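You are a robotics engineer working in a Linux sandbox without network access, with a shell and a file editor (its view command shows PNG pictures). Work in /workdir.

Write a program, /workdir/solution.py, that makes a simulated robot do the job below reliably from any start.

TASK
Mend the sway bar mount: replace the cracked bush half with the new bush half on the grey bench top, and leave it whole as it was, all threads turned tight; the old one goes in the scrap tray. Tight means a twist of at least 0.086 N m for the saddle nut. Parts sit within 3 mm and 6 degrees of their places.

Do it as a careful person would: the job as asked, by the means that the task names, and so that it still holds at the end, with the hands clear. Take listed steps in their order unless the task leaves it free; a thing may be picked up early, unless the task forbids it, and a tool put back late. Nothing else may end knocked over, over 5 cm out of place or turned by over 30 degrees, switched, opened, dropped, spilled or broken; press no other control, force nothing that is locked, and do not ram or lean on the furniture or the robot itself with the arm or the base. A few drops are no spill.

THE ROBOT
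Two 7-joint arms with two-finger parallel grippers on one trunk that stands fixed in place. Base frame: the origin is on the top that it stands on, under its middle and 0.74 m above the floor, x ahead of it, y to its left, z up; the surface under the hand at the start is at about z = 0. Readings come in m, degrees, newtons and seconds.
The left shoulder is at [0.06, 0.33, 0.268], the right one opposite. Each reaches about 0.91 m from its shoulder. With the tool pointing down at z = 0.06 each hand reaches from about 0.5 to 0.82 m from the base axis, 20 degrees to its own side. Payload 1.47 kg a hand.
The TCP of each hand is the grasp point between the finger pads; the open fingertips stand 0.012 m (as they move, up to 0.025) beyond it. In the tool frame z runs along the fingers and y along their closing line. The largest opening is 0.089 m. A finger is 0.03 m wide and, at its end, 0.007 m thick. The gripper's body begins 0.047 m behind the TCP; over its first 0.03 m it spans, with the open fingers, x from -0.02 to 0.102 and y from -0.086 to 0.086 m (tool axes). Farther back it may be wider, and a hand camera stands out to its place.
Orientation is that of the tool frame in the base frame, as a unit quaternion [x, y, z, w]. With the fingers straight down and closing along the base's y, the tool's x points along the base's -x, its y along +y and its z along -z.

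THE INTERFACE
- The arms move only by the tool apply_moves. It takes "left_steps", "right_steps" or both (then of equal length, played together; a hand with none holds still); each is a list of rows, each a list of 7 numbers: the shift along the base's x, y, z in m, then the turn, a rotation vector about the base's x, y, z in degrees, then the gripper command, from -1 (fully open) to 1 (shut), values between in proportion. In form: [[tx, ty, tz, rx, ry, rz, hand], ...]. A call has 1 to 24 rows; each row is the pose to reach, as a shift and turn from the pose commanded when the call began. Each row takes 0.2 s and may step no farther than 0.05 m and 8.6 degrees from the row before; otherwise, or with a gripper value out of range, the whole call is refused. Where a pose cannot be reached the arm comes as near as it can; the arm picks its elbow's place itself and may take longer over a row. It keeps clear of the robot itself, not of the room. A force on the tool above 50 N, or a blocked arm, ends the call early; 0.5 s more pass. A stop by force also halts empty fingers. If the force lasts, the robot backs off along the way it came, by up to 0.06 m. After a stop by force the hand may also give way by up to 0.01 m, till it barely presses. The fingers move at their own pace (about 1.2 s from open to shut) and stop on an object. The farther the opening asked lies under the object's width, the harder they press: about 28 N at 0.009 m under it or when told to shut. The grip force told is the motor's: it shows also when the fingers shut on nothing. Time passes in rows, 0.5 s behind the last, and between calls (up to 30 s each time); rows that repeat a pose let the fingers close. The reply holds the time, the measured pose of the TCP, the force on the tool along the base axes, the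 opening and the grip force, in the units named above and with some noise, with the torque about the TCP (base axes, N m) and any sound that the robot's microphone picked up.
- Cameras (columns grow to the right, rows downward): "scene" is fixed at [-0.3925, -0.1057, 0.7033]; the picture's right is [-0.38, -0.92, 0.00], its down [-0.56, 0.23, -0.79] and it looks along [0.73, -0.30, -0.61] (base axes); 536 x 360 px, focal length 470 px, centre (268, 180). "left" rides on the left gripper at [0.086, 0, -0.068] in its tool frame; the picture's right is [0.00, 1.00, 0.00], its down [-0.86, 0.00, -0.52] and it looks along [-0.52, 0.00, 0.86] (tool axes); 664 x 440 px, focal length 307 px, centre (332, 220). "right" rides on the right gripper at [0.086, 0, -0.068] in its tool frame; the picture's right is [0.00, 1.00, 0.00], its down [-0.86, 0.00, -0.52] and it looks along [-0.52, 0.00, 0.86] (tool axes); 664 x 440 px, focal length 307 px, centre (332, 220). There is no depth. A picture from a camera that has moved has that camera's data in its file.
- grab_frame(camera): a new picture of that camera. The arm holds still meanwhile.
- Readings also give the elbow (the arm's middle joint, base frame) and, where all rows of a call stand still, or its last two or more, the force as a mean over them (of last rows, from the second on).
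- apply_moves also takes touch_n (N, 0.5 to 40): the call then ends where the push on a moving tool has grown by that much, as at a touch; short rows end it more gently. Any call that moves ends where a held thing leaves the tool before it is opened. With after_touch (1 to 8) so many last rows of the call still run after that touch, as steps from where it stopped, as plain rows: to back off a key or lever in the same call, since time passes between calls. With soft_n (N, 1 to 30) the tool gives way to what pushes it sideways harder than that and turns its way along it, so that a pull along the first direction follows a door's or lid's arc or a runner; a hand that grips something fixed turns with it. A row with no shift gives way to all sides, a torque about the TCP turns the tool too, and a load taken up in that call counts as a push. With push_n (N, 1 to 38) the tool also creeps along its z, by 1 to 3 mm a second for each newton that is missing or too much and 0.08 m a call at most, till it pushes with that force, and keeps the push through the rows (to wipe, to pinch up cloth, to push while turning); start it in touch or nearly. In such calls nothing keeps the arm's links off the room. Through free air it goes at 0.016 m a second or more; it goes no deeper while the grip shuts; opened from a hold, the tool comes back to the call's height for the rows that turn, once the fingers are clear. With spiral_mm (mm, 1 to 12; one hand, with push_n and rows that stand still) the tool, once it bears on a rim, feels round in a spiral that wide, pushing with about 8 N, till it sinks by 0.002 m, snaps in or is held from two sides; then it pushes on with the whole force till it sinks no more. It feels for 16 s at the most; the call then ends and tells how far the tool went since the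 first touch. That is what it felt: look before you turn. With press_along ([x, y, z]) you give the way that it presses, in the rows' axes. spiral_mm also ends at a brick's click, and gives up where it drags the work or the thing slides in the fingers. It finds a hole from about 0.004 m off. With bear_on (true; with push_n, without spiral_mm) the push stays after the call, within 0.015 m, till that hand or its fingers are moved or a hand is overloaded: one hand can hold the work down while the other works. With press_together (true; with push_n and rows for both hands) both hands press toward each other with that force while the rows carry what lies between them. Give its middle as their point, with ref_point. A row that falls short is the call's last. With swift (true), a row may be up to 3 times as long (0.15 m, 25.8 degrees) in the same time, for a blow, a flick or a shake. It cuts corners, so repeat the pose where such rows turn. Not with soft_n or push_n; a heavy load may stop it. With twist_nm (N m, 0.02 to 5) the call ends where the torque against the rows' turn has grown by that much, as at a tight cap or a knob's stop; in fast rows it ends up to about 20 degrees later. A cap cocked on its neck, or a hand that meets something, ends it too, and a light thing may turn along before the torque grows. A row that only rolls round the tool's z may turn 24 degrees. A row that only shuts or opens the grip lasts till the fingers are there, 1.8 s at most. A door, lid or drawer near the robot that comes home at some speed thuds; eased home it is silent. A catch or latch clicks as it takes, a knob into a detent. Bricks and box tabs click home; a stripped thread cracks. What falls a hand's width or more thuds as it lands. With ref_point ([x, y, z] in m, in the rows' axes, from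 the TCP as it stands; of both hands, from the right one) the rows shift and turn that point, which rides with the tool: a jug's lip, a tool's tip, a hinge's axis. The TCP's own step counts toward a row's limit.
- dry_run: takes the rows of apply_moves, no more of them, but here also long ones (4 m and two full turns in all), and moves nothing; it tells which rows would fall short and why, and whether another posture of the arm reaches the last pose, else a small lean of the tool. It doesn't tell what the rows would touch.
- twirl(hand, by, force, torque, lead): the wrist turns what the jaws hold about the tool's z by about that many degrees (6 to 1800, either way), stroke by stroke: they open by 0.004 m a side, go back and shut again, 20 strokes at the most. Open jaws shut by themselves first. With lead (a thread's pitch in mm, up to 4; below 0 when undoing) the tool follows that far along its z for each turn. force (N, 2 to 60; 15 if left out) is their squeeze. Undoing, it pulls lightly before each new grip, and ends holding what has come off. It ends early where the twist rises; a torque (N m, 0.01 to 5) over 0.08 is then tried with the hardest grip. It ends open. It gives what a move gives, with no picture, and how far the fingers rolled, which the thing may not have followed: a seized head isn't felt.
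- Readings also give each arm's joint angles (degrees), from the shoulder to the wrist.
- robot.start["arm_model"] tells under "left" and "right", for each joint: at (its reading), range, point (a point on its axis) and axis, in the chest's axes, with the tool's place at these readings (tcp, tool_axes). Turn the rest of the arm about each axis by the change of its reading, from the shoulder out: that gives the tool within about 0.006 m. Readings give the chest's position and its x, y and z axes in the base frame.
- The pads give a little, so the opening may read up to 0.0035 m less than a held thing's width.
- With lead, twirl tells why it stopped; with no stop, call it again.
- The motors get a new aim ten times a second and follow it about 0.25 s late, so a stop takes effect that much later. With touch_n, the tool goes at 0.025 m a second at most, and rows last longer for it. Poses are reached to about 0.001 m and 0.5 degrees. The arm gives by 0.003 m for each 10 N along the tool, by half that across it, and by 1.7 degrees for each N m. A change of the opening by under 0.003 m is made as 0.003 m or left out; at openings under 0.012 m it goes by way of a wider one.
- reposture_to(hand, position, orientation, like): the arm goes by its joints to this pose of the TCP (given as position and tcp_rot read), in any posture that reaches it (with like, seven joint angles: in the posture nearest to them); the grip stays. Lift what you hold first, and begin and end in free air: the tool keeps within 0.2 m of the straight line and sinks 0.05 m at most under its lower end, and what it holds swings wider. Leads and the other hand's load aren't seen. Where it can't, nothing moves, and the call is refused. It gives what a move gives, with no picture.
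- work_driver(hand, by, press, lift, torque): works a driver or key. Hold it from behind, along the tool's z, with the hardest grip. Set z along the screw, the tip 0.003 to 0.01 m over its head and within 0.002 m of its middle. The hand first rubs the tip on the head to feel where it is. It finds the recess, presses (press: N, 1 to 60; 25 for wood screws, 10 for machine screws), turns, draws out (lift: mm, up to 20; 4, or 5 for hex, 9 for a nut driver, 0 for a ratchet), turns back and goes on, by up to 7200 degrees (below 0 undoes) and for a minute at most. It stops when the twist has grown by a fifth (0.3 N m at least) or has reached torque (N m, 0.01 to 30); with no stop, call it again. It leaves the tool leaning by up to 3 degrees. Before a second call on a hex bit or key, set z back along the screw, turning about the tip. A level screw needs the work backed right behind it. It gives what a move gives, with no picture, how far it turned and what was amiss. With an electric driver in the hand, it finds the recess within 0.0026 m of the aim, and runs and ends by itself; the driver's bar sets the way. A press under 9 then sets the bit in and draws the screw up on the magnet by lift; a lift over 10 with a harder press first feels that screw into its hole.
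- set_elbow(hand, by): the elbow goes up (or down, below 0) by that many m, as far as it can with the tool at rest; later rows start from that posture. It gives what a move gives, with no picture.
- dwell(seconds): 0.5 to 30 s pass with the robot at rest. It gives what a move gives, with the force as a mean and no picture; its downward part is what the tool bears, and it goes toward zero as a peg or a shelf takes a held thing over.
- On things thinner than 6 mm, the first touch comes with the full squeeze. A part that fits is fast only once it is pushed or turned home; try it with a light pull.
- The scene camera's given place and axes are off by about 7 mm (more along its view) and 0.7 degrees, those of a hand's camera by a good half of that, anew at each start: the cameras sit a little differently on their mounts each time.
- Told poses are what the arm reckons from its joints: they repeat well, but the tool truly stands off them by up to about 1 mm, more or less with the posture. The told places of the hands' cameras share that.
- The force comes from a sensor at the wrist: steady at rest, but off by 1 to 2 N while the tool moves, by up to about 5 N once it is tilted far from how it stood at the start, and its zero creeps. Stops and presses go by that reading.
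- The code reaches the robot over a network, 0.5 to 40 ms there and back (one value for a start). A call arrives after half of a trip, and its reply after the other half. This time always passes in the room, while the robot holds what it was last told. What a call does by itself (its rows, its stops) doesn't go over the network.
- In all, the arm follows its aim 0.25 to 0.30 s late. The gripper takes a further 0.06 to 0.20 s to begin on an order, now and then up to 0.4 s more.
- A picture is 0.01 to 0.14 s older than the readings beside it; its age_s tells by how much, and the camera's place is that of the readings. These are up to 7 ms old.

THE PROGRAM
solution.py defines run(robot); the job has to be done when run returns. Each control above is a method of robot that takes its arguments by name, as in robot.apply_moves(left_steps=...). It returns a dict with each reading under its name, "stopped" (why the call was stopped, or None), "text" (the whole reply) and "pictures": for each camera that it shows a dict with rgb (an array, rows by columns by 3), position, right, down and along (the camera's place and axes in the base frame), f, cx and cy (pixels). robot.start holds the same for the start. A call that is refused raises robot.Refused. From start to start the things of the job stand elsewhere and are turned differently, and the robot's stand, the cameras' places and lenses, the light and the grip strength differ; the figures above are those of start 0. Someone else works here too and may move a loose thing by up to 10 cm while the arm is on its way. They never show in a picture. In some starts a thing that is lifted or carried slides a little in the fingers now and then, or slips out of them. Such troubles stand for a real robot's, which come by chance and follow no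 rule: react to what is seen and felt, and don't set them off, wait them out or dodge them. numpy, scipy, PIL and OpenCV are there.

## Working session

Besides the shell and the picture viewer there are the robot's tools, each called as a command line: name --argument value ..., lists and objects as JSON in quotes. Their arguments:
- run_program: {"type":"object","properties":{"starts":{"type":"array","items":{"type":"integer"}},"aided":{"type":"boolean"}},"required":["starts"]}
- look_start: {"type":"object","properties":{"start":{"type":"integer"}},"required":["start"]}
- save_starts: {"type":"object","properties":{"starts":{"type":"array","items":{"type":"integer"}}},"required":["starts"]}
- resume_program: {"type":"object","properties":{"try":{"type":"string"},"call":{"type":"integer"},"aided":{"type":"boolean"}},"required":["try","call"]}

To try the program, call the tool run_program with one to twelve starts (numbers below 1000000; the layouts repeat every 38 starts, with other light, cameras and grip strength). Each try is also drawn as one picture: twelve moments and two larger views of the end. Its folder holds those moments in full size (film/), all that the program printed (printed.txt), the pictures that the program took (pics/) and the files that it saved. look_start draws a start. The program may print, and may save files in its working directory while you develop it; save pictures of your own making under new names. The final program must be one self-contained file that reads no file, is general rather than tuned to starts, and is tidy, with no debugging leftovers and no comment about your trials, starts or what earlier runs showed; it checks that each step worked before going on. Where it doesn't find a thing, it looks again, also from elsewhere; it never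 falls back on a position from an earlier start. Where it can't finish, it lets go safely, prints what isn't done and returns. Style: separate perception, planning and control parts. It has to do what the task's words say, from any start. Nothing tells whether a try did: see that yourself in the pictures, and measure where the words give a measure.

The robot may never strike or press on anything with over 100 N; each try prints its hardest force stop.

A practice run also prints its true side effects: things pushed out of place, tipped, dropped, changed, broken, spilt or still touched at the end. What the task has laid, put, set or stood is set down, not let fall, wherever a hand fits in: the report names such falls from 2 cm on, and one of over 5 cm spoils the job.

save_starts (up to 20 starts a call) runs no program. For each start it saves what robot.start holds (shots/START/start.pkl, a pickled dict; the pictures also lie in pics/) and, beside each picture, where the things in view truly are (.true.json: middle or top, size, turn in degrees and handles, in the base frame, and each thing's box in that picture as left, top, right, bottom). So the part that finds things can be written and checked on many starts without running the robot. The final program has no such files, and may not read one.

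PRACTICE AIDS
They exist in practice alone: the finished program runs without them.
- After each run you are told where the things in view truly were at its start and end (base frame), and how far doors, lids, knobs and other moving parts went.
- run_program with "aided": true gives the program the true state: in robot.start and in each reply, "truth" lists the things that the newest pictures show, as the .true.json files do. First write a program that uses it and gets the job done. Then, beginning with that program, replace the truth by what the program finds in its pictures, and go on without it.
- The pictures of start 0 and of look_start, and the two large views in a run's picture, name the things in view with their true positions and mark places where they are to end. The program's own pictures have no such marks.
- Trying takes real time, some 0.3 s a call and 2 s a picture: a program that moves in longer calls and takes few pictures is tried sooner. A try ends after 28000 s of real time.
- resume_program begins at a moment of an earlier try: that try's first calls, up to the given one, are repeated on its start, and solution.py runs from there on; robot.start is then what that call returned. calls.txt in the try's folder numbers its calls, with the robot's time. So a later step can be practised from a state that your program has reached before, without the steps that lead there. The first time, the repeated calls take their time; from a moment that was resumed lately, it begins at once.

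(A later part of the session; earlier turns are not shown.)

```bash
cd /workdir; cat src/f_plan.py src/ff_moves.py src/g_arm.py
```

```text
# ---------------------------------------------------------------------------- planning: paths

def tool_yaw(pose):
    """The yaw of a tool that points more or less down, taken from its closing line."""
    return bearing(pose[:3, 1]) + 90


def raised(pose, by):
    return pose_of(pose[:3, 3] + by * UP, pose[:3, :3])


def spun(pose, pivot, angle):
    """A pose turned about the plumb line through a point."""
    return pose_of(pivot, turned('z', angle)) @ pose_of(-pivot) @ pose


def sweep(pose, pivot, angle, step=24.0, rise=0.0):
    """The poses after this one on a screw about the plumb line through a point."""
    shares = np.linspace(0, 1, 1 + math.ceil(abs(angle) / step))[1:]
    return [raised(spun(pose, pivot, share * angle), share * rise) for share in shares]


def rolled(tool, angle):
    """A tool pose turned about the tool's own axis, anticlockwise as seen from above."""
    return tool @ pose_of((0, 0, 0), turned('z', -angle))


def rolling(tool, angle, step=24.0):
    return [rolled(tool, part) for part in np.linspace(0, angle, 1 + math.ceil(abs(angle) / step - 1e-6))[1:]]


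def between(first, second, share):
    return nudged(first, share * difference(first, second))


def filled(poses, step, angle):
    """The poses after the first, with as many in between as keep the steps this small."""
    rows = []
    for first, second in zip(poses, poses[1:]):
        change = difference(first, second)
        count = max(1, math.ceil(max(np.linalg.norm(change[:3]) / step, math.degrees(np.linalg.norm(change[3:])) / angle)))
        rows += [between(first, second, (k + 1) / count) for k in range(count)]
    return rows


def thinned(poses, most=24):
    """The few poses after the first that trace the same path."""
    poses = list(poses)
    while len(poses) > 2:
        points = np.array([pose[:3, 3] for pose in poses])
        frames = Rot.from_matrix(np.array([pose[:3, :3] for pose in poses]))
        chords = points[2:] - points[:-2]
        shares = ((points[1:-1] - points[:-2]) * chords).sum(1) / ((chords ** 2).sum(1) + 1e-12)
        bends = np.linalg.norm(points[:-2] + np.clip(shares, 0, 1)[:, None] * chords - points[1:-1], axis=1)
        turns = (frames[2:] * frames[:-2].inv()).magnitude()
        losses = bends + 0.002 * turns + (turns > 1.6)
        if len(poses) <= most + 1 and losses.min() > 0.002:
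            break
        del poses[1 + losses.argmin()]
    return poses[1:]


def hand_balls(opening):
    """Balls (x, y, z, radius) in the tool's frame that hold the fingers, the gripper, its camera and the wrist."""
    tip, side = tip_reach(opening) - 0.004, opening / 2 + 0.0055
    balls = [(x, way * side, tip, 0.005) for x in (-0.012, 0, 0.012) for way in (-1, 1)]
    balls += [(0, way * (side + 0.0095), tip - 0.03, 0.016) for way in (-1, 1)]
    balls += [(0, y, -0.066, 0.024) for y in (-0.064, -0.03, 0, 0.03, 0.064)]
    balls += [(0.085, y, z, 0.024) for y in (-0.025, 0.025) for z in (-0.068, -0.1)]
    balls += [(x, y, -0.26, 0.065) for x, y in circle(0.1, count=8)]
    return np.array(balls + [(0, 0, -0.12, 0.055), (0, 0, -0.19, 0.06)])


def shape_balls(shape, pose):
    points = placed(pose, np.vstack([shape.corners, shape.faces[::5, 0]]))
    return np.column_stack([points, np.zeros(len(points))])


def lifts_needed(poses, balls, bodies, margin):
    """How far each pose has to be raised for its balls to pass over the bench and the bodies' hulls by a margin."""
    points = np.array([placed(pose, balls[:, :3]) for pose in poses])
    lifts = (balls[:, 3] + margin - points[..., 2]).max(1)
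    for shape, pose in bodies:
        near = np.linalg.norm((points - pose[:3, 3])[..., :2], axis=2) < shape.radius + balls[:, 3] + 2 * margin
        normals = shape.planes[:, :3] @ pose[:3, :3].T
        room = (np.broadcast_to(balls[:, 3], near.shape)[near] + margin)[:, None] - shape.planes[:, 3] \
            - (points[near] - pose[:3, 3]) @ normals.T
        slopes = np.where(np.abs(normals[:, 2]) < 1e-4, 1e-4, normals[:, 2])
        top = np.where(slopes > 0, room / slopes, np.inf).min(1)
        bottom = np.where(slopes < 0, room / slopes, -np.inf).max(1)
        needs = np.full(near.shape, -np.inf)
        needs[near] = np.where(top > bottom, top, -np.inf)
        lifts = np.maximum(lifts, needs.max(1))
    return lifts


def ground_tracks(column, start, goal):
    """Ways over the bench from one point to another that keep off the arm's own column."""
    (near, first), (far, last) = [(np.linalg.norm((p - column)[:2]), bearing(p - column)) for p in (start, goal)]
    last = first + wrap(last - first)
    corners = [[]]
    if abs(last - first) > 10:
        corners += [[(radius, first), (radius, last)] for radius in (min(near, far), max(near, far), 0.19, 0.3)]
    for via in corners:
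        stops = np.array([(near, first), *via, (far, last)])
        track = [stops[0]]
        for a, b in zip(stops, stops[1:]):
            length = math.hypot(b[0] - a[0], math.radians(b[1] - a[1]) * max(a[0], b[0]))
            track += list(np.linspace(a, b, 1 + math.ceil(length / 0.012))[1:])
        yield np.array(track)


def level_route(arm, start, wound, goal, track):
    """Poses along a track that roll the hand the way that unwinds it."""
    roll = arm.mirror * (arm.strain(goal) - wound)
    count = max(len(track), 2 + int(abs(roll) / 8))
    shares = np.linspace(0, 1, count)
    radii, bearings = (np.interp(shares, np.linspace(0, 1, len(track)), track[:, k]) for k in (0, 1))
    leans = [pose_of((0, 0, pose[2, 3]), pointing_down(tool_yaw(pose)).T @ pose[:3, :3]) for pose in (start, goal)]
    route = []
    for share, radius, azimuth in zip(shares, radii, bearings):
        lean = between(*leans, share)
        yaw = tool_yaw(start) + azimuth - bearings[0] + share * roll
        route.append(pose_of(arm.column + radius * heading(azimuth) + lean[:3, 3], pointing_down(yaw) @ lean[:3, :3]))
    return route


def routes(arm, start, wound, goal, needs, posts=(), berth=0.0):
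    """Paths from one tool pose to above another, the best first.

    Needs tells how far poses have to be raised. The paths keep a berth from the posts, or what their ends have.
    """
    found = []
    for track in ground_tracks(arm.column, start[:3, 3], goal[:3, 3]):
        route = level_route(arm, start, wound, goal, track)
        gaps = [np.linalg.norm([pose[:2, 3] - post[:2] for pose in route], axis=1) for post in posts]
        if all(gap.min() > min(berth, gap[0], gap[-1]) - 0.003 for gap in gaps):
            lifts = ndimage.maximum_filter1d(np.maximum(needs(route), 0), 3)
            found.append((lifts.max() + 0.002 * len(track), [raised(pose, lift) for pose, lift in zip(route, lifts)]))
    return [route for _, route in sorted(found, key=lambda entry: entry[0])]
# ---------------------------------------------------------------------------- planning: moves

LONG_STROKE, SHORT_STROKE = 120, 60  # degrees that a nut is turned in one grip
GRASP_LEANS = (0, -30, 30, 50)  # degrees about the closing line, above zero as the camera rises
LAYING_LEANS = (-30, 55)
WRIST = (0, 0, -0.2)  # in the tool's frame
TOPPLE = 22  # degrees through which a part is sure to fall the rest of the way


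class Hold(NamedTuple):
    name: str
    grip: Grip
    pose: np.ndarray  # the part's pose in the tool's frame
    squash: float = 1.0  # the share of its width that is left

    @property
    def gape(self):
        """The opening that frees the part."""
        return min(FULL_OPENING, self.grip.width + 0.015)

    def tool_for(self, pose):
        return pose @ np.linalg.inv(self.pose)


class Planner:
    """Chooses grips, places and paths that are clear of the scene and that the arm can follow."""

    def __init__(self, arm, scene):
        self.arm, self.scene = arm, scene
        self.stroke = LONG_STROKE

    def effort(self, tool):
        wrist = placed(tool, WRIST) - self.arm.column
        closeness = max(0.155 - np.linalg.norm(wrist[:2]), 0)
        strains = self.arm.strain(tool) / 90, self.arm.overturn(bearing(wrist)) / 10
        return np.hypot(*strains) ** 2 + (180 - tilt_of(tool)) / 45 + 100 * closeness

    def crowding(self, tool, hold, play=0.0, bare=False):
        """How far the hand would have to be raised there, give or take some play, to be clear of all but its part."""
        pieces = [] if bare else [(piece, pose) for shape, pose in self.scene.bodies(hold.name) for piece in shape.pieces]
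        balls = np.vstack([hand_balls(width) for width in (hold.gape, hold.grip.width, hold.grip.width * hold.squash)])
        tools = [pose_of(play * heading(yaw)) @ tool for yaw in range(0, 360, 90 if play else 360)]
        return lifts_needed(tools, balls, pieces, 0.0005).max()

    def grasps(self, name):
        """The clear ways to grip a part where it is, as (cost, tool pose, hold)."""
        kind, pose, found = KINDS[name], self.scene.poses[name], []
        seated = self.scene.is_in_mount(name)
        squash = 1.0 if seated else kind.squash
        for rank, grip in enumerate(kind.grips):
            closing, centre = pose[:3, :3] @ grip.axis, placed(pose, kind.shape.middle + grip.rise * Z)
            if abs(closing[2]) > (0.25 if grip.rise else 0.72) or not grip.tilts[0] <= tilt_of(pose) <= grip.tilts[1]:
                continue
            down = unit(closing * closing[2] - UP)
            for side, lean in itertools.product((closing, -closing), (0,) if grip is BY_THE_RIMS else GRASP_LEANS):
                frame = np.column_stack([np.cross(side, down), side, down]) @ turned('y', lean)
                for aside in (0,) if grip is BY_THE_RIMS or self.scene.is_on_stud(name) else (0, -0.004, 0.004, -0.009, 0.009):
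                    tool = pose_of(centre + frame @ (aside, 0, grip.depth - tip_reach(grip.width)), frame)
                    lift = max(0, self.crowding(tool, Hold(name, grip, None, squash)))
                    if lift < max(0.001, 0.7 * grip.depth):
                        tool = raised(tool, lift)
                        cost = self.effort(tool) + 100 * (lift + abs(aside)) + rank * (kind is not NUT)
                        cost += bool(seated or grip.lean) * abs(abs(lean) - grip.lean) / 6
                        found.append((cost, tool, Hold(name, grip, np.linalg.inv(tool) @ pose, squash)))
                        break
        return sorted(found, key=lambda entry: entry[0])

    def on_seat(self, hold):
        """The tool poses that seat a held part, as (cost, pose). An old part goes back as it was."""
        kind, found = KINDS[hold.name], []
        if hold.squash < 1 and (hold.grip is ALONG_BORE or abs(hold.pose[:3, 3] @ hold.pose[:3, 1]) > 0.004):
            return []  # a squeezed half goes in only if it is held between its flanges
        for rank, twin in enumerate(kind.twins):
            tool = hold.tool_for(self.scene.seat(hold.name) @ pose_of((0, 0, 0), twin))
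            upright = tool[2, 2] < -math.cos(math.radians(12 if kind is NUT else 35))
            if upright and self.crowding(tool, hold) < (0.016 if hold.grip is BY_THE_RIMS else 0.002):
                if kind is NUT:
                    found.append((self.effort(tool) + self.effort(spun(tool, tool[:3, 3], -self.stroke)), tool))
                else:
                    found.append((self.effort(tool) + 2 * (rank > 0 and hold.name in FITTED), tool))
        return sorted(found, key=lambda entry: entry[0])

    def lying_frames(self, hold):
        """Tool frames in which a held part is let go on a level surface, as (cost, frame).

        An upset part is turned toward its right side as far as the hand can lean.
        """
        kind, options = KINDS[hold.name], []
        for rest, twin in itertools.product(kind.rests, kind.twins):
            frame = rest @ twin @ hold.pose[:3, :3].T
            lean = math.degrees(math.atan2(frame[2, 0], -frame[2, 2]))
            short = np.clip(lean, *LAYING_LEANS) - lean
            if abs(frame[2, 1]) < 0.35 and abs(short) < TOPPLE:
                upright = (rest @ twin)[2] @ SEATS[hold.name][2, :3]
                upset = 1 - (abs(upright) if hold.name == 'cracked half' else upright)
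                cost = 6 * upset + 2 * (1 + frame[2, 2]) + abs(frame[2, 1]) + abs(short) / 20
                options.append((cost, frame @ turned('y', short)))
        if not options:
            return []
        cost, frame = min(options, key=lambda entry: entry[0])
        return [(cost, turned('z', yaw) @ frame) for yaw in range(0, 360, 20)]

    def in_tray(self, hold):
        floor = self.scene.poses['tray'][:3, 3] + TRAY_FLOOR * UP
        tools = [hold.tool_for(KINDS[hold.name].shape.resting(floor, frame @ hold.pose[:3, :3]))
                 for _, frame in self.lying_frames(hold)]
        return sorted([(self.effort(tool), tool) for tool in tools], key=lambda entry: entry[0])[:8:2]

    def awkwardness(self, spots):
        """The cost of bench spots that are near a post or the leaflet, or at the end of the arm's range."""
        offsets = spots - self.arm.column
        radii, azimuths = np.linalg.norm(offsets, axis=1), np.degrees(np.arctan2(offsets[:, 1], offsets[:, 0]))
        shortfalls = [0.23 - radii, radii - 0.44, 0.22 - np.linalg.norm(spots[:, None] - self.scene.posts, axis=2).min(1)]
        if 'leaflet' in self.scene.poses:
            local = placed(np.linalg.inv(self.scene.poses['leaflet']), spots)[:, :2]
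            shortfalls.append(0.12 - np.linalg.norm(np.maximum(np.abs(local) - (0.21, 0.07), 0), axis=1))
        return 25 * np.maximum(shortfalls, 0).sum(0) + (self.arm.overturn(azimuths) / 10) ** 2

    def next_grasp(self, name, pose):
        """Roughly the hand's pose for the next grip of a lying part, and the turn after which that is as good again.

        A part on its side has to be taken from where its top points to, or it cannot be set upright.
        """
        kind = KINDS[name]
        top, middle = pose[:3, :3] @ SEATS[name][2, :3], placed(pose, kind.shape.middle)
        if abs(top[2]) < 0.7:
            frame = pointing_down(bearing(-top)) @ turned('y', max(GRASP_LEANS))
            return pose_of(middle - 0.018 * frame[:, 2], frame), 360
        return pose_of(middle + 0.04 * UP, pointing_down(bearing(pose[:3, :3] @ kind.grips[0].axis) + 90)), 180

    def on_bench(self, hold):
        """Tool poses that lay a held part on a free spot, where its next grip is easy, as (cost, pose)."""
        kind, room = KINDS[hold.name], BenchRoom(self.scene, hold.name)
        origin = at_height(self.scene.middle(hold.name), 0)
        spots = origin + lattice((0.42, 0.42, 0), 0.015)
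        spots = spots[(room.at(spots) > 0.027) & (self.awkwardness(spots) < 10)]
        ways, azimuths = np.linalg.norm(spots - origin, axis=1), np.array([bearing(spot - self.arm.column) for spot in spots])
        options = []
        for cost, frame in self.lying_frames(hold):
            pose = kind.shape.resting(np.zeros(3), frame @ hold.pose[:3, :3])
            free = room.at(spots[:, None] + shape_balls(kind.shape, pose)[:, :3]).min(1)
            upset = pose[2, :3] @ SEATS[hold.name][2, :3] < 0.7
            grasp, period = self.next_grasp(hold.name, pose)
            tools = [hold.tool_for(pose)] + [grasp] * bool(upset)
            tools = [raised(tool, max(self.crowding(tool, hold, bare=True) - 0.0005, 0)) for tool in tools]
            wrists = [spots + at_height(placed(tool, WRIST), 0) for tool in tools]
            strains = self.arm.strain_of(tool_yaw(frame), azimuths), wrap(self.arm.strain_of(tool_yaw(grasp), azimuths), period)
            costs = cost + 8 * ways + np.max([self.awkwardness(points) for points in [spots] + wrists], 0)
            costs += (np.hypot(*strains) / 75) ** 2 + 30 * np.maximum((0.1 if upset else 0.04) - free, 0)
            options += [(costs[k], pose_of(spots[k]), tools) for k in np.flatnonzero(free > 0.027)]
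        found = []
        for cost, spot, tools in sorted(options, key=lambda entry: entry[0])[:1500]:
            if all(np.linalg.norm((spot @ tools[0] - other)[:3, 3]) > 0.05 for _, other in found) \
                    and all(self.crowding(spot @ tool, hold, 0.006) < 0.001 for tool in tools):
                found.append((cost, spot @ tools[0]))
                if len(found) == 5:
                    break
        return found

    def free_routes(self, goal):
        """Paths of the empty hand to above a pose."""
        balls, bodies = hand_balls(self.arm.asked), self.scene.bodies()

        def needs(poses):
            return np.maximum(lifts_needed(poses, balls, bodies, 0.022), lifts_needed(poses, balls, [], 0.06))
        return routes(self.arm, self.arm.aim, self.arm.wound, goal, needs)

    def laden_routes(self, start, wound, goal, hold):
        """Paths to above a pose on which a held part just clears what it passes."""
        shape, bodies = KINDS[hold.name].shape, self.scene.bodies(hold.name)
        load, hand = shape_balls(shape, hold.pose), hand_balls(hold.grip.width)

        def needs(poses):
            return np.maximum(lifts_needed(poses, load, bodies, 0.01), lifts_needed(poses, hand, bodies, 0.01))
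        return routes(self.arm, start, wound, goal, needs, self.scene.posts, POST_RADIUS + shape.radius + 0.01)

    def route_to(self, goal, beyond=()):
        """A path of the empty hand to above a pose, from which it can go on through further poses."""
        return next((route for route in self.free_routes(goal) if self.arm.can_follow(route + list(beyond))), None)

    def delivery(self, hold, places, start, wound, before=()):
        """The first of the places that a held part can be brought to, and the path to above it."""
        for _, place in places[:5]:
            beyond = [place] + sweep(place, place[:3, 3], -self.stroke) * self.is_on_stud(hold, place)
            for route in self.laden_routes(start, wound, place, hold)[:2]:
                if self.arm.can_follow(list(before) + route + beyond):
                    return place, route
        return None

    def is_on_stud(self, hold, tool):
        return hold.name in NUTS and bool((tool @ hold.pose)[2, 3] > 0.04)

    def transfer(self, name, places_for):
        """A grasp from which a part can be brought to one of its places: the tool pose, the hold and the path there."""
        options = []
        for cost, tool, hold in self.grasps(name):
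            places = places_for(hold)
            if places:
                options.append((cost + places[0][0], tool, hold, places))
        for _, tool, hold, places in sorted(options, key=lambda entry: entry[0])[:14]:
            route = self.route_to(tool, [tool])
            if route and self.delivery(hold, places, tool, self.arm.strain(tool), route + [tool]):
                return tool, hold, route
        return None

    def wrenching(self, name, turn):
        """An upright grasp of a part in the mount from which it can be turned so far."""
        options = [(self.effort(tool) + self.effort(spun(tool, tool[:3, 3], turn)), tool, hold)
                   for _, tool, hold in self.grasps(name) if tool[2, 2] < -0.99]
        for _, tool, hold in sorted(options, key=lambda entry: entry[0]):
            route = self.route_to(tool, [tool] + sweep(tool, tool[:3, 3], turn))
            if route:
                return tool, hold, route
        return None


class BenchRoom:
    """How far points of the bench are from the things on it and from the rim of where it is known to be."""
    CELL = 0.004

    def __init__(self, scene, but):
        self.back = np.linalg.inv(scene.poses['stand'])
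        prints = [placed(self.back @ pose, shape.corners)[:, :2] for shape, pose in scene.clutter(but)]
        known = np.vstack(prints + [[(-0.54, 0), (0.54, 0)]])
        self.low = known.min(0) + 0.04
        size = (known.max(0) - 0.02 - self.low) / self.CELL
        free = np.zeros(size[::-1].astype(int), np.uint8)
        free[1:-1, 1:-1] = 1
        for corners in prints:
            cv2.fillConvexPoly(free, cv2.convexHull(np.round((corners - self.low) / self.CELL).astype(np.int32)), 0)
        self.gaps = cv2.distanceTransform(free, cv2.DIST_L2, 5) * self.CELL

    def at(self, points):
        cells = np.round((placed(self.back, points)[..., :2] - self.low) / self.CELL).astype(int)
        cells = np.clip(cells, 0, np.array(self.gaps.shape[::-1]) - 1)
        return self.gaps[cells[..., 1], cells[..., 0]]
# ---------------------------------------------------------------------------- control: one arm

class Posture(NamedTuple):
    joints: list  # the joints' angles for a hand straight ahead
    yaw: float    # the hand's easiest yaw off its bearing
    roll: float   # the last joint's angle at that yaw


POSTURES = {
    'plain': Posture([0, -25, 0, 100, 0, 80, 0], 0, 0),
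    'elbow right': Posture([93, -35, -68, 128, 145, -71, -116], -60, -70),
    'elbow left': Posture([-93, -35, 68, 128, -145, -71, 116], 60, 70),
}


class Arm:
    """Moves one arm through tool poses and keeps its readings."""

    def __init__(self, robot, side):
        self.robot, self.side = robot, side
        self.mirror = 1 if side == 'right' else -1
        self.reply = robot.start
        shoulder = np.add(robot.start['arm_model'][side]['point'][0], robot.start['chest position'])
        self.column = at_height(shoulder, 0)
        self.posture = 'plain'
        self.aim = self.pose
        self.asked = FULL_OPENING
        self.camera_mounts = []
        self.snags = []  # poses at which the hand came no farther

    def reading(self, name):
        return self.reply[f'{self.side}_{name}']

    @property
    def pose(self):
        return pose_of(self.reading('position'), Rot.from_quat(self.reading('tcp_rot')).as_matrix())

    @property
    def force(self):
        return np.array(self.reply.get(f'{self.side}_mean force', self.reading('force')))

    @property
    def twist(self):
        return self.reading('wrist_torque')[2]

    @property
    def opening(self):
        return self.reading('opening')

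    @property
    def is_cramped(self):
        """Whether a rolling joint is at its end."""
        return bool(np.abs(self.reading('joint angles')[::2]).max() > 170)

    @property
    def wound(self):
        """How far the hand is rolled from its easiest yaw, unwrapped by the last joint."""
        guess = POSTURES[self.posture].roll - self.reading('joint angles')[6]
        return guess + wrap(self.strain(self.aim) - guess)

    def strain_of(self, yaw, azimuth):
        """How far a yaw of the hand is from the easiest one at an azimuth, counted as for the right arm."""
        return wrap(self.mirror * (yaw - azimuth) - POSTURES[self.posture].yaw)

    def strain(self, pose):
        return self.strain_of(tool_yaw(pose), bearing(pose[:3, 3] - self.column))

    def overturn(self, azimuth):
        """How far the shoulder has to turn beyond its easy range for a wrist at this azimuth."""
        return np.maximum(np.abs(POSTURES[self.posture].joints[0] + self.mirror * azimuth) - 140, 0)

    def postures_for(self, points):
        """The postures, the likeliest first, for work at these points. Close in, the elbow has to be aside."""
        offset = min((at_height(point - self.column, 0) for point in points), key=np.linalg.norm)
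        aside = ['elbow right', 'elbow left'][::-1 if self.mirror * bearing(offset) > 65 else 1]
        return [aside[0], 'plain', aside[1]] if np.linalg.norm(offset) < 0.3 else ['plain'] + aside

    def rows(self, poses, openings=None):
        rows, last = [], np.zeros(3)
        for pose, opening in zip(poses, openings or [self.asked] * len(poses)):
            turn = turn_between(self.aim, pose)
            last = min(turn, turn - 360 * unit(turn), key=lambda way: np.linalg.norm(way - last))
            grip = np.clip(1 - 2 * opening / FULL_OPENING, -1, 1)
            rows.append([float(value) for value in (*(pose[:3, 3] - self.aim[:3, 3]), *last, grip)])
        return rows

    def can_follow(self, poses):
        if any(np.linalg.norm(difference(snag, poses[-1]) / np.repeat([0.05, 0.35], 3)) < 1 for snag in self.snags):
            return False
        try:
            reply = self.robot.dry_run(**{f'{self.side}_steps': self.rows(thinned([self.aim] + poses))})
        except self.robot.Refused:
            return False
        return 'fall short' not in reply['text']

    def play(self, poses, openings=None, **options):
        """One call, one row for each pose. Tells how it ended."""
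        self.reply = self.robot.apply_moves(**{f'{self.side}_steps': self.rows(poses, openings)}, **options)
        self.asked = openings[-1] if openings else self.asked
        stopped = self.reply['stopped']
        if stopped:
            signs = {'left the tool': 'lost', 'as much as was asked': 'touch', 'torque grew': 'twist'}
            outcome = next((word for sign, word in signs.items() if sign in stopped), 'blocked')
        else:
            outcome = 'short' if any('out of reach' in key for key in self.reply) else 'done'
        self.aim = poses[-1] if outcome == 'done' else self.pose
        if outcome == 'short' or "robot's body" in (stopped or ''):
            self.snags.append(self.aim)
        return outcome

    def follow(self, poses, step=0.03, **options):
        """Goes through these poses in rows of this length at most."""
        rows = filled([self.aim] + list(poses), step, 8.0)
        for first in range(0, len(rows), 20):
            outcome = self.play(rows[first:first + 20], **options)
            if outcome != 'done':
                return outcome
        return 'done'

    def open_to(self, opening):
        return self.play([self.aim], [opening])

    def change_posture(self, posture, point):
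        """Goes to a point in a posture, with the hand at its easiest yaw, if there is a way."""
        azimuth = bearing(point - self.column)
        like = np.add(POSTURES[posture].joints, [self.mirror * azimuth, 0, 0, 0, 0, 0, 0])
        frame = Rot.from_matrix(pointing_down(azimuth + self.mirror * POSTURES[posture].yaw))
        with suppress(self.robot.Refused):
            self.reply = self.robot.reposture_to(hand=self.side, position=point.tolist(),
                                                 orientation=frame.as_quat().tolist(), like=like.tolist())
            self.aim = self.pose
            joints = self.reading('joint angles')
            self.posture = 'plain' if joints[5] > 0 else 'elbow right' if joints[1] * joints[2] > 0 else 'elbow left'

    def picture(self, camera_error=None, shot=None):
        """A picture of the hand's camera, with the tool's pose at that moment."""
        shot = shot or self.robot.grab_frame(camera=self.side)['pictures'][self.side]
        picture = Picture(shot, camera_error)
        self.camera_mounts.append(np.linalg.inv(picture.told) @ self.pose)
        first = self.camera_mounts[0]
        picture.tool = picture.told @ nudged(first, np.mean([difference(first, m) for m in self.camera_mounts], 0))
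        picture.blockers = [(finger_shape(self.opening), picture.tool)]
        return picture
```

```bash
cd /workdir; cat src/d_vision.py src/e_fit.py; cat lg3.sh stateset.py picset.py resume.py devnote.py
```

```text
# ---------------------------------------------------------------------------- perception: pictures

BINS = 8


def unit(vectors):
    return vectors / (np.linalg.norm(vectors, axis=-1, keepdims=True) + 1e-12)


def ramp(values, low, high):
    return np.clip((values - low) / (high - low), 0, 1)


def colour_maps(rgb):
    """How much each pixel looks like each of COLOURS, with the bench taken as grey."""
    logs = np.log(cv2.GaussianBlur(rgb.astype(np.float32), (0, 0), 1.0) + 6)
    light = logs.mean(2)
    warm, yellow = logs[..., 0] - logs[..., 1], logs[..., 1] - logs[..., 2]
    plain = (light > np.percentile(light, 40)) & (np.abs(warm) < 0.35) & (np.abs(yellow) < 0.35)
    if plain.any():
        warm, yellow = warm - np.median(warm[plain]), yellow - np.median(yellow[plain])
        light = light - np.median(light[plain])
    golden = ramp(yellow, 0.2, 0.4) * ramp(yellow - warm, 0.0, 0.15)
    red = ramp(warm, 0.33, 0.5) * ramp(warm - yellow, 0.05, 0.25)
    maps = {None: 0 * light, 'red': red, 'brass': golden, 'yellow': golden * ramp(yellow, 0.5, 0.8),
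            'brown': ramp(warm, 0.04, 0.12) * (1 - red) * (1 - golden),
            'dark': ramp(-light, 0.3, 0.6) * (1 - red) * (1 - golden)}
    return np.stack([maps[colour] for colour in COLOURS]).astype(np.float32)


class Picture:
    """A picture with its camera's place, its edges and its colours."""

    def __init__(self, shot, camera_error=None, blockers=()):
        self.rgb = np.ascontiguousarray(shot['rgb'], np.uint8)
        axes = np.column_stack([shot['right'], shot['down'], shot['along']])
        self.told = pose_of(shot['position'], Rot.from_matrix(axes).as_matrix())
        self.pose = self.told if camera_error is None else self.told @ camera_error
        self.focal = float(shot['f'])
        self.centre = np.array([shot['cx'], shot['cy']]) - 0.5
        self.size = np.array(self.rgb.shape[1::-1])
        self.blockers = list(blockers)
        self.colours = colour_maps(self.rgb)
        shade = cv2.GaussianBlur(np.sqrt(self.rgb.astype(np.float32) + 8), (0, 0), 0.8)
        self.slopes = [cv2.Sobel(shade, cv2.CV_32F, *way, scale=0.125) for way in ((1, 0), (0, 1))]
        self.grain = max(0.02, float(np.median(np.hypot(*self.slopes).mean(2))))
        self.gaps = self.edge_distances()

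    @property
    def eye(self):
        return self.pose[:3, 3]

    def edge_distances(self):
        """For each direction of an edge, how far each pixel is from such an edge."""
        sx, sy = self.slopes
        xx, xy, yy = (sx * sx).mean(2), (sx * sy).mean(2), (sy * sy).mean(2)
        angle = 0.5 * np.arctan2(2 * xy, xx - yy)
        strength = 1000 * np.sqrt(xx + yy)
        low = 1000 * max(0.06, 2.2 * self.grain)
        self.edges = cv2.Canny((strength * np.cos(angle)).astype(np.int16),
                               (strength * np.sin(angle)).astype(np.int16), low, 2 * low, L2gradient=True) > 0
        way = angle / np.pi * BINS
        return np.stack([cv2.distanceTransform((~self.edges | (np.abs(wrap(way - k, BINS)) > 1.1)).astype(np.uint8),
                                               cv2.DIST_L2, 3) for k in range(BINS)])

    def project(self, points):
        local = (points - self.eye) @ self.pose[:3, :3]
        return self.centre + self.focal * local[..., :2] / np.maximum(local[..., 2:], 1e-3)

    def on_level(self, pixels, z):
        """Where the rays through these pixels meet a level plane."""
        flat = (np.asarray(pixels) - self.centre) / self.focal
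        rays = np.concatenate([flat, np.ones_like(flat[..., :1])], -1) @ self.pose[:3, :3].T
        return self.eye + rays * (z - self.eye[2]) / np.minimum(rays[..., 2:], -1e-3)

    def read(self, layers, layer, pixels):
        column, row = np.moveaxis(np.clip(pixels + 0.5, 0, self.size - 1).astype(int), -1, 0)
        return layers[layer, row, column]

    def shows(self, points, bodies=()):
        """Which points are in the picture and behind none of these (shape, pose) pairs or the fingers."""
        pixels = self.project(points)
        seen = ((pixels > 2) & (pixels < self.size - 3)).all(1)
        for shape, pose in list(bodies) + self.blockers:
            back = np.linalg.inv(pose)
            starts, eye = placed(back, points[seen]), placed(back, self.eye)
            share = np.clip((starts * (starts - eye)).sum(1) / ((starts - eye) ** 2).sum(1), 0, 1)
            near = np.linalg.norm(starts + share[:, None] * (eye - starts), axis=1) < shape.radius
            if near.any():
                seen[np.flatnonzero(seen)[near]] = ~shape.meets(starts[near], eye)
        return seen

    def outline(self, shape, pose, others=()):
        """The points of a shape's edges that should show, and the edges' directions."""
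        points = placed(pose, shape.edges[:, 0])
        way, first, second = np.moveaxis(shape.edges[:, 1:] @ pose[:3, :3].T, 1, 0)
        sight = unit(self.eye - points)
        fronts = ((first * sight).sum(1) > 0).astype(int) + ((second * sight).sum(1) > 0)
        keep = ((fronts == 1) | (fronts == 2) & shape.sharp) & (np.abs((way * sight).sum(1)) < 0.95)
        lifted = points + 8e-4 * sight + 1.5e-4 * (first + second)
        keep[keep] = self.shows(lifted[keep], [(shape, pose), *others])
        return points[keep], way[keep]

    def surface(self, shape, pose, others=()):
        """The points of a shape's coloured faces that should show, and their colours."""
        points, normals = placed(pose, shape.faces[:, 0]), shape.faces[:, 1] @ pose[:3, :3].T
        keep = ((normals * unit(self.eye - points)).sum(1) > 0.25) & (shape.colours > 0)
        keep[keep] = self.shows((points + 4e-4 * normals)[keep], [(shape, pose), *others])
        return points[keep], shape.colours[keep]

    def across(self, points, ways):
        """The pixels of edge points and the picture's directions across those edges."""
        pixels = self.project(points)
        return pixels, unit(self.project(points + 1e-4 * ways) - pixels)[..., ::-1] * [1, -1]

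    def edge_gaps(self, pixels, normals):
        bins = np.round(np.arctan2(normals[..., 1], normals[..., 0]) / np.pi * BINS).astype(int) % BINS
        return self.read(self.gaps, bins, pixels)

    def match(self, points, ways, reach):
        """Looks across each edge point for the picture's edge, up to reach pixels away.

        Gives how far off it is, how that changes with the point's place, and how sure it is.
        """
        pixels, normals = self.across(points, ways)
        steps = np.arange(-math.ceil(reach) - 1, math.ceil(reach) + 1.1, 0.5)
        track = (pixels[:, None] + steps[:, None] * normals[:, None]).astype(np.float32)
        slope = 0
        for aside in (-1, 0, 1):
            line = track + (aside * normals[:, None, ::-1] * [1, -1]).astype(np.float32)
            for k in (0, 1):
                taken = cv2.remap(self.slopes[k], line, None, cv2.INTER_CUBIC, borderMode=cv2.BORDER_REPLICATE)
                slope = slope + taken * normals[:, k, None, None] / 3
        strength = np.sqrt((slope ** 2).mean(2))
        before, here, after = strength[:, :-2], strength[:, 1:-1], strength[:, 2:]
        sure = (here >= before) * (here > after) * ramp(here, 1.5 * self.grain, 0.2 + 2 * self.grain)
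        best = np.arange(len(points)), (sure * (1 + 0.3 * here) * np.exp(-(steps[1:-1] / reach) ** 2)).argmax(1)
        bend = np.minimum(before[best] - 2 * here[best] + after[best], -1e-6)
        offsets = steps[1:-1][best[1]] + np.clip(0.25 * (before[best] - after[best]) / bend, -0.25, 0.25)
        depths = (points - self.eye) @ self.pose[:3, 2]
        inward = -(normals * (pixels - self.centre)).sum(1) / self.focal
        pulls = np.column_stack([normals, inward]) @ self.pose[:3, :3].T * (self.focal / depths)[:, None]
        return offsets, pulls, sure[best] / (1 + (2.5 * offsets / reach) ** 2) ** 2
# ---------------------------------------------------------------------------- perception: poses

SURE = 0.55  # the least score of a true sighting
CLEAR = 0.7  # the share of a thing's edges that show when there is no doubt about its pose
LYING = np.array([0.01, 0.01, 2e-4, 0.002, 0.002, 0.2])  # how far a pose may shift and turn in a fit
ROLLING = np.array([0.01, 0.01, 2e-4, 0.002, 0.1, 0.2])
LOOSE = np.array([0.01, 0.01, 0.01, 0.2, 0.2, 0.2])


class Sighting(NamedTuple):
    pose: np.ndarray
    edges: float           # the share of its edges that show where they should
    colour: float          # the share of its faces that have their colour
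    count: int             # how many edge points were in view
    firmness: np.ndarray   # how well shifts and turns are fixed: the inverse of their covariance

    @property
    def score(self):
        return (self.edges + 0.5 * self.colour) / 1.5 * min(1.0, self.count / 60)


NOTHING = Sighting(np.eye(4), 0.0, 0.0, 0, np.zeros((6, 6)))


def best_of(sightings):
    return max(sightings, key=lambda sighting: sighting.score, default=NOTHING)


def best_possible(shape, sightings, others):
    """The best of the sightings that put the thing neither inside another nor in the bench."""
    def is_possible(seen):
        points = placed(seen.pose, shape.faces[:, 0] - 0.002 * shape.faces[:, 1])
        inside = [other.holds(placed(np.linalg.inv(pose), points)) for other, pose in others]
        return np.any(inside + [points[:, 2] < -0.001], axis=0).mean() < 0.04
    return best_of(filter(is_possible, sightings))


def difference(first, second):
    """The shift and turn (radians) from one pose to another, as nudged takes them."""
    return np.concatenate([second[:3, 3] - first[:3, 3], np.radians(turn_between(first, second))])


def agreement(shape, pose, pictures, others, shifts, tolerance, most=200):
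    """For each shift of the pose: how well edges and colours agree, and how many edge points show."""
    edges, colours = [], []
    for picture in pictures:
        points, ways = picture.outline(shape, pose, others)
        if len(points) < 5:
            continue
        skip = 1 + len(points) // most
        pixels = max(1.3, tolerance * picture.focal / np.linalg.norm(points.mean(0) - picture.eye))
        normals = picture.across(points[::skip], ways[::skip])[1]
        gaps = picture.edge_gaps(picture.project(points[::skip] + shifts[:, None]), normals)
        edges.append((np.exp(-0.5 * (gaps / pixels) ** 2).sum(1) * skip, gaps.shape[1] * skip))
        points, layers = picture.surface(shape, pose, others)
        skip = 1 + len(points) // most
        hits = picture.read(picture.colours, layers[::skip], picture.project(points[::skip] + shifts[:, None]))
        colours.append((hits.sum(1) * skip, hits.shape[1] * skip))
    count, coloured = (sum(n for _, n in pairs) for pairs in (edges, colours))
    edge = sum((hit for hit, _ in edges), np.zeros(len(shifts))) / max(count, 1)
    return edge, sum(hit for hit, _ in colours) / coloured if coloured else edge, count


def refine(shape, pose, pictures, others, slack, axes=UPRIGHT, reach=6.0):
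    """Draws a pose onto the pictures' edges. Slack is how far it may shift and turn along the given axes."""
    both = np.kron(np.eye(2), axes)
    first, prior = pose, both @ np.diag(slack ** -2.0) @ both.T
    for pixels in np.geomspace(reach, 2.0, 4):
        outlines = [(picture, *picture.outline(shape, pose, others)) for picture in pictures]
        start = pose
        for _ in range(5):
            firmness, drive = np.zeros((6, 6)), -prior @ difference(first, pose)
            since = pose @ np.linalg.inv(start)
            for picture, points, ways in outlines:
                if len(points):
                    points = placed(since, points)
                    offsets, pulls, weights = picture.match(points, ways @ since[:3, :3].T, pixels)
                    rows = np.hstack([pulls, np.cross(points - pose[:3, 3], pulls)])
                    firmness += rows.T @ (rows * weights[:, None]) * 0.5
                    drive += rows.T @ (weights * offsets) * 0.5
            step = np.linalg.solve(firmness + prior, drive)
            pose = nudged(pose, step)
            if np.linalg.norm(step[:3]) + shape.radius * np.linalg.norm(step[3:]) < 1e-4:
                break
    edges, colour, count = agreement(shape, pose, pictures, others, np.zeros((1, 3)), 0.0, 1000)
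    return Sighting(pose, edges[0], colour[0], count, firmness)


def lattice(extents, step, axes=UPRIGHT):
    """Shifts along the axes, up to these extents either way."""
    runs = [np.arange(-round(extent / step), round(extent / step) + 1) * step for extent in extents]
    return np.stack(np.meshgrid(*runs), -1).reshape(-1, 3) @ axes.T


def rank(shape, guesses, pictures, others, shifts, step):
    """The guessed poses, each moved by its best shift, the best first."""
    ranked = []
    for guess in guesses:
        edges, colour, count = agreement(shape, guess, pictures, others, shifts, 0.7 * step)
        scores = (edges + 0.5 * colour) * min(1.0, count / 60)
        ranked.append((scores.max(), pose_of(guess[:3, 3] + shifts[scores.argmax()], guess[:3, :3])))
    return [pose for _, pose in sorted(ranked, key=lambda entry: -entry[0])]


def search(shape, guesses, pictures, others, shifts, step, slack, axes=UPRIGHT, tries=4):
    """The best sighting near any of the guessed poses."""
    ranked = rank(shape, guesses, pictures, others, shifts, step)
    scale = max(picture.focal / np.linalg.norm(ranked[0][:3, 3] - picture.eye) for picture in pictures)
    reach = float(np.clip(1.2 * step * scale, 3.0, 10.0))
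    return best_of(refine(shape, pose, pictures, others, slack, axes, reach) for pose in ranked[:tries])


def swung(shape, pose, axis, angles):
    """The pose turned about the thing's middle by each of these angles."""
    middle = placed(pose, shape.middle)
    turns = [Rot.from_rotvec(np.radians(angle) * axis).as_matrix() for angle in angles]
    return [pose_of(middle + turn @ (pose[:3, 3] - middle), turn @ pose[:3, :3]) for turn in turns]


def search_step(shape):
    return float(np.clip(shape.radius / 14, 0.0012, 0.006))


def find_near(kind, guess, pictures, others, slack=LYING, extent=0.006):
    """The thing where it is expected, give or take a little."""
    step = search_step(kind.shape)
    angles = range(-30, 30, 10) if kind is NUT else (0, -5, 5)
    guesses = swung(kind.shape, guess, UP, angles)
    axes = turned('z', bearing(guess[:, 0]))
    return search(kind.shape, guesses, pictures, others, lattice((extent, extent, 0), step), step, slack, axes, 2)


def find_in_space(shape, guess, pictures, others):
    """The thing about where it is expected, with its height and lean, from views of two sides."""
    step = search_step(shape)
    return search(shape, [guess], pictures, others, lattice([2.5 * step] * 3, step), step, LOOSE)


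def find_askew(shape, guesses, pictures, others):
    """The thing near one of these poses, however it leans there, from views of two sides."""
    for angle, spacing, count in ((30, 3.0, 4), (15, 2.0, 2), (7, 1.0, 2)):
        step = spacing * search_step(shape)
        turns = lattice([angle] * 3, angle)
        guesses = [swung(shape, guess, unit(turn), [np.linalg.norm(turn)])[0] for guess in guesses for turn in turns]
        guesses = rank(shape, guesses, pictures, others, lattice([count * step] * 3, step), step)[:4]
    return search(shape, guesses, pictures, others, np.zeros((1, 3)), step, LOOSE)


def find_on_stud(seat, pictures, others):
    """A nut at any height on its stud."""
    guesses = swung(NUT.shape, seat, UP, range(-30, 30, 10))
    shifts = lattice((0.001, 0.001, 0.005), 0.001) + 0.004 * UP
    slack = np.array([6e-4, 6e-4, 0.004, 0.002, 0.002, 0.2])
    rough = search(NUT.shape, guesses, pictures, others, shifts, 0.001, slack, tries=2).pose
    centred = pose_of(at_height(seat[:3, 3], rough[2, 3]), rough[:3, :3])
    return refine(NUT.shape, centred, pictures, others, slack, reach=4.0)


def find_held(shape, guess, picture, others):
    """The thing between the fingers, where it may have slid and swivelled.

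    One picture does not tell a small thing's depth and tilt, so those are left as they are thought to be.
    """
    axes, step = picture.tool[:3, :3], search_step(shape)
    firm = search(shape, [guess], [picture], others, lattice((0.003, 0, 0), step, axes), step,
                  np.array([0.002, 5e-4, 2e-4, 0.01, 0.01, 0.02]), axes)
    if shape.radius < 0.02:
        angles, extents, slack = (0, -15, 15, -30, 30), (0.012, 0, 0), [0.003, 5e-4, 2e-4, 0.01, 0.01, 0.02]
    else:
        angles, extents, slack = range(-35, 36, 5), (0.012, 0, 0.012), [0.006, 5e-4, 0.004, 0.02, 0.2, 0.02]
    slid = search(shape, swung(shape, guess, axes[:, 1], angles), [picture], others, lattice(extents, step, axes),
                  step, np.array(slack), axes, 3)
    return slid if slid.score > firm.score + (0.12 if shape.radius < 0.02 else 0.06) else firm


def covered(picture, bodies):
    """The pixels that these bodies or the fingers may fill."""
    mask = np.zeros(picture.rgb.shape[:2], np.uint8)
    outlines = [(shape.corners, pose) for shape, pose in bodies]
    outlines += [(prism.corners(), pose) for shape, pose in picture.blockers for prism in shape.prisms]
    for corners, pose in outlines:
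        points = placed(pose, corners)
        ahead = (points - picture.eye) @ picture.pose[:3, 2] > 0.01
        if ahead.sum() > 2:
            cv2.fillConvexPoly(mask, cv2.convexHull(picture.project(points[ahead]).astype(np.int32)), 1)
    return cv2.dilate(mask, np.ones((5, 5), np.uint8)) > 0


def likely_places(kind, pictures, masks, centre, extent, count):
    """Places on the bench where the thing's colour, or for a grey thing edges, gather."""
    cell = 0.003
    grid = lattice((extent, extent, 0), cell) + at_height(centre, np.ptp(kind.shape.corners[:, 2]) * 0.6)
    side = round(math.sqrt(len(grid)))
    total, views = np.zeros(len(grid)), np.zeros(len(grid))
    for picture in pictures:
        if kind.colour:
            evidence = picture.colours[COLOURS.index(kind.colour)]
        else:
            plain = cv2.dilate(picture.colours[1:5].max(0), np.ones((5, 5), np.uint8)) < 0.7
            evidence = cv2.dilate(picture.edges.astype(np.float32), np.ones((3, 3), np.uint8)) * plain
        pixels = picture.project(grid)
        seen = ((pixels > 0) & (pixels < picture.size - 1)).all(1)
        seen &= ~picture.read(covered(picture, masks)[None], 0, pixels)
        total += seen * picture.read(evidence[None], 0, pixels)
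        views += seen
    density = (total / np.maximum(views, 1)).reshape(side, side)
    width = min(kind.shape.radius, 0.06) / cell
    density = ndimage.gaussian_filter(density, 0.4 * width) - ndimage.gaussian_filter(density, 1.2 * width)
    peaks = np.flatnonzero((density == ndimage.maximum_filter(density, 5)) & (density > 0.03))
    return [at_height(grid[k], 0) for k in peaks[np.argsort(-density.flat[peaks])][:count]]


def find_lying(kind, pictures, others, places):
    """Sightings of the thing, turned any way, near each of these places on a level surface."""
    shape, step = kind.shape, 1.3 * search_step(kind.shape)
    shifts = lattice((0.4 * shape.radius + 0.004, 0.4 * shape.radius + 0.004, 0), step)
    sightings = []
    for place in places:
        near = [picture for picture in pictures if picture.shows(place[None] + 0.02 * UP)[0]]
        guesses = []
        for rest in kind.rests:
            period = 360 // sum(abs((rest @ twin @ rest.T)[2, 2] - 1) < 1e-3 for twin in kind.twins)
            guesses += [shape.resting(place, turned('z', yaw) @ rest) for yaw in range(0, period, 12)]
        if near:
            sightings.append(search(shape, guesses, near, others, shifts, step, LYING))
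    return sightings


def find_leaflet(pictures, mount, others):
    """The leaflet stands beyond the mount and faces it, roughly."""
    shape = KINDS['leaflet'].shape
    guesses = [mount @ pose_of((x, y, 0), turned('z', yaw))
               for x in (-0.24, -0.08, 0.08, 0.24) for y in (0.22, 0.38) for yaw in range(-32, 33, 4)]
    shifts = lattice((0.084, 0.084, 0), 0.012, mount[:3, :3])
    return search(shape, guesses, pictures, others, shifts, 0.012, LYING * [3, 3, 10, 3, 3, 1], tries=6)


def find_fingers(picture):
    """The open fingers, which tell how the camera sits on the hand. Gives the picture as it was used, too."""
    picture = copy.copy(picture)
    picture.blockers = []
    shifts = lattice((0.016, 0.016, 0.024), 0.002, picture.pose[:3, :3])
    rough = rank(FINGER_ENDS, [picture.tool], [picture], [], shifts, 0.002)[0]
    return picture, refine(FINGER_ENDS, rough, [picture], [], np.repeat([0.01, 0.015], 3))


def calibrate(finger_views, mount_views, mount, camera_error):
    """The mount's pose and the hand camera's error that best explain (picture, sighting) pairs."""
    spreads = np.array([0.02, 0.02, 1e-4, 0.005, 0.005, 0.2] + [0.005] * 3 + [0.008] * 3)
    wobble = np.diag(np.array([3e-4] * 3 + [0.002] * 3) ** 2)
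    views = finger_views + mount_views
    roots = [np.linalg.cholesky(np.linalg.inv(np.linalg.inv(seen.firmness + np.eye(6)) + wobble)).T
             for _, seen in views]
    level = levelled(mount)

    def unpack(values):
        return nudged(level, values[:6] * spreads[:6]), nudged(np.eye(4), values[6:] * spreads[6:])

    def errors(values):
        pose, error = unpack(values)
        truths = [picture.tool for picture, _ in finger_views] + [pose] * len(mount_views)
        return np.concatenate([values] + [
            root @ difference(seen.pose, picture.pose @ np.linalg.inv(picture.told @ error) @ truth)
            for (picture, seen), root, truth in zip(views, roots, truths)])

    first = np.concatenate([np.zeros(6), difference(np.eye(4), camera_error)]) / spreads
    return unpack(least_squares(errors, first, loss='soft_l1', f_scale=3.0).x)
#!/bin/bash
# lg3.sh RUN fromstep tostep [width]: log without pictures, runs of 'no:' lines collapsed
awk -v a=$2 -v b=$3 '/^STEP/{s=$NF} s>=a&&s<=b' /workdir/runs/$1/log.txt | grep -v -E "^(pic t|stroke [0-9])" | awk '/^no:/{n++; if(n==1){first=$0}; next} {if(n){sub(/right hand would fall short: [^(]*/,"",first); print n"x "first; n=0}; print}' | cut -c1-${4:-150}
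exec(open('/workdir/dropset.py').read())
class FakeArm(Arm):
    def __init__(s,posture,aim=None):
        s.mirror=1; s.column=np.array([.06,-.33,0]); s.posture=posture; s.asked=FULL_OPENING
        s.aim=pose_of([.3,-.33,.2],pointing_down(-50)) if aim is None else aim
    wound=0.0
    def can_follow(s,p): return True
def load_state(run,k,posture=None):
    st=pickle.load(open(f'/workdir/runs/{run}/state{k}.pkl','rb'))
    sc=Scene([np.zeros(3),np.array([.06,-.33,0]),np.array([.06,.33,0])]); sc.poses=dict(st['poses']); sc.camera_error=st['err']
    return sc,Planner(FakeArm(posture or st['posture'],st['aim']),sc)
exec(open('/workdir/dev.py').read()); np.set_printoptions(suppress=True,linewidth=200,precision=1)
def note(*a): pass
def pictures_of(run):
    """(step, file, the log lines after it)"""
    fs=sorted(glob.glob(f'/workdir/runs/{run}/pics/*_right.png'))[1:]; out=[]; step=0
    for l in open(f'/workdir/runs/{run}/log.txt'):
        if l.startswith('STEP'): step=int(l.split()[-1])
        elif l.startswith('pic'): out.append([step,fs[len(out)],[]])
        elif out: out[-1][2].append(l.strip())
    return out
def state(run,k): return pickle.load(open(f'/workdir/runs/{run}/state{k}.pkl','rb'))
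def picture_for(run,step,f,lines):
    st=state(run,step); held=[l for l in lines if l.startswith('held')]
    w=float(held[0].split(' s0')[1].split()[1]) if held else .0888
    p=pic(f,st['err']); p.tool=p.told@st['mounts'][0]; p.blockers=[(finger_shape(w),p.tool)]
    sc=Scene([]); sc.poses=dict(st['poses']); return sc,p
"""resume.py RUN STEP : builds solution.py that goes on from that step; prints the call number"""
import sys,glob,pickle,os,re
d=glob.glob(f'runs/{sys.argv[1]}*')[0]; k=int(sys.argv[2]); st=pickle.load(open(f'{d}/state{k}.pkl','rb'))
calls=[(int(l.split()[0]),float(l.split()[1]),l.split()[3]) for l in open(d+'/calls.txt')]
c=[n for n,t,w in calls if t<=st['clock']+.051 and w!='grab_frame' and w!='dry_run'][-1]
open('/tmp/res.py','w').write(f'''
_steps=Job.steps
def _resumed(job):
    import pickle; st=pickle.loads({pickle.dumps(st)!r})
    job.scene.poses,job.scene.camera_error=st['poses'],st['err']
    job.arm.posture,job.arm.camera_mounts,job.arm.aim,job.arm.asked=st['posture'],st['mounts'],st['aim'],st['asked']
    return [(w,(f if {k}<=i<{sys.argv[3] if len(sys.argv)>3 else 99} else (lambda:None))) for i,(w,f) in enumerate(_steps(job))]
Job.steps=_resumed
_init=Arm.__init__
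def _arm_init(self,robot,side):
    if 'arm_model' not in robot.start:
        robot.start['arm_model']={{'right':{{'point':[[.06,-.33,0]]}},'left':{{'point':[[.06,.33,0]]}}}}; robot.start.setdefault('chest position',[0,0,.268])
    _init(self,robot,side)
Arm.__init__=_arm_init
''')
os.system('./build.sh devnote.py /tmp/res.py'); print(os.path.basename(d),'call',c)
import time as _time
_LOG=open('log.txt','w'); _T0=_time.time()
def note(*items):
    out=[]
    if items[0]=='STEP':
        import pickle; job,index=items[-2:]; items=items[:-2]+(index,)
        pickle.dump(dict(poses=job.scene.poses,err=job.scene.camera_error,posture=job.arm.posture,mounts=job.arm.camera_mounts,aim=job.arm.aim,asked=job.arm.asked,clock=job.arm.reply['clock']),open(f'state{index}.pkl','wb'))
    for i in items:
        if isinstance(i,Sighting): i='%s y%.1f t%.1f e%.2f c%.2f n%d s%.2f'%(i.pose[:3,3].round(4),bearing(i.pose[:,0]),math.degrees(math.acos(np.clip(i.pose[2,2],-1,1))),i.edges,i.colour,i.count,i.score)
        elif isinstance(i,np.ndarray): i=i.round(4 if np.abs(i).max()<.6 else 1).tolist()
        elif isinstance(i,float): i=round(i,4)
        out.append(str(i))
    print(' '.join(out),file=_LOG,flush=True)
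    if items[0] in ('MISHAP',): print(' '.join(out))
JOINTS=False
_play=Arm.play
def _logged(self,*a,**k):
    o=_play(self,*a,**k)
    if o not in ('done','touch','twist'): note('!!',o,self.reply['stopped'],[v for key,v in self.reply.items() if 'reach' in key])
    if JOINTS or o not in ('done','touch','twist'): note('J',self.side,self.pose[:3,3],round(180-tilt_of(self.pose)),round(self.strain(self.pose)),self.reading('joint angles'))
    for key in self.reply:
        if 'sound' in key or 'heard' in key: note('sound',self.reply[key])
    return o
Arm.play=_logged
_can=Arm.can_follow
def _canlog(self,poses):
    poses=list(poses); box=[]; robot=self.robot
    class Spy:
        Refused=robot.Refused
        def dry_run(s,**k):
            try: r=robot.dry_run(**k)
            except robot.Refused as e: box.append('REFUSED '+str(e)); raise
            box.append(r['text']); return r
    self.robot=Spy()
    try: ok=_can(self,poses)
    finally: self.robot=robot
    if not ok: note('no:',poses[-1][:3,3],round(self.strain(poses[-1])),(box+['snag'])[0][:260].replace('\n',' '))
    return ok
Arm.can_follow=_canlog
_pic=Arm.picture
def _piclog(self,*a,**k):
    p=_pic(self,*a,**k); note('pic t=%.1f real=%.0f'%(self.reply['clock'],_time.time()-_T0)); return p
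Arm.picture=_piclog
```

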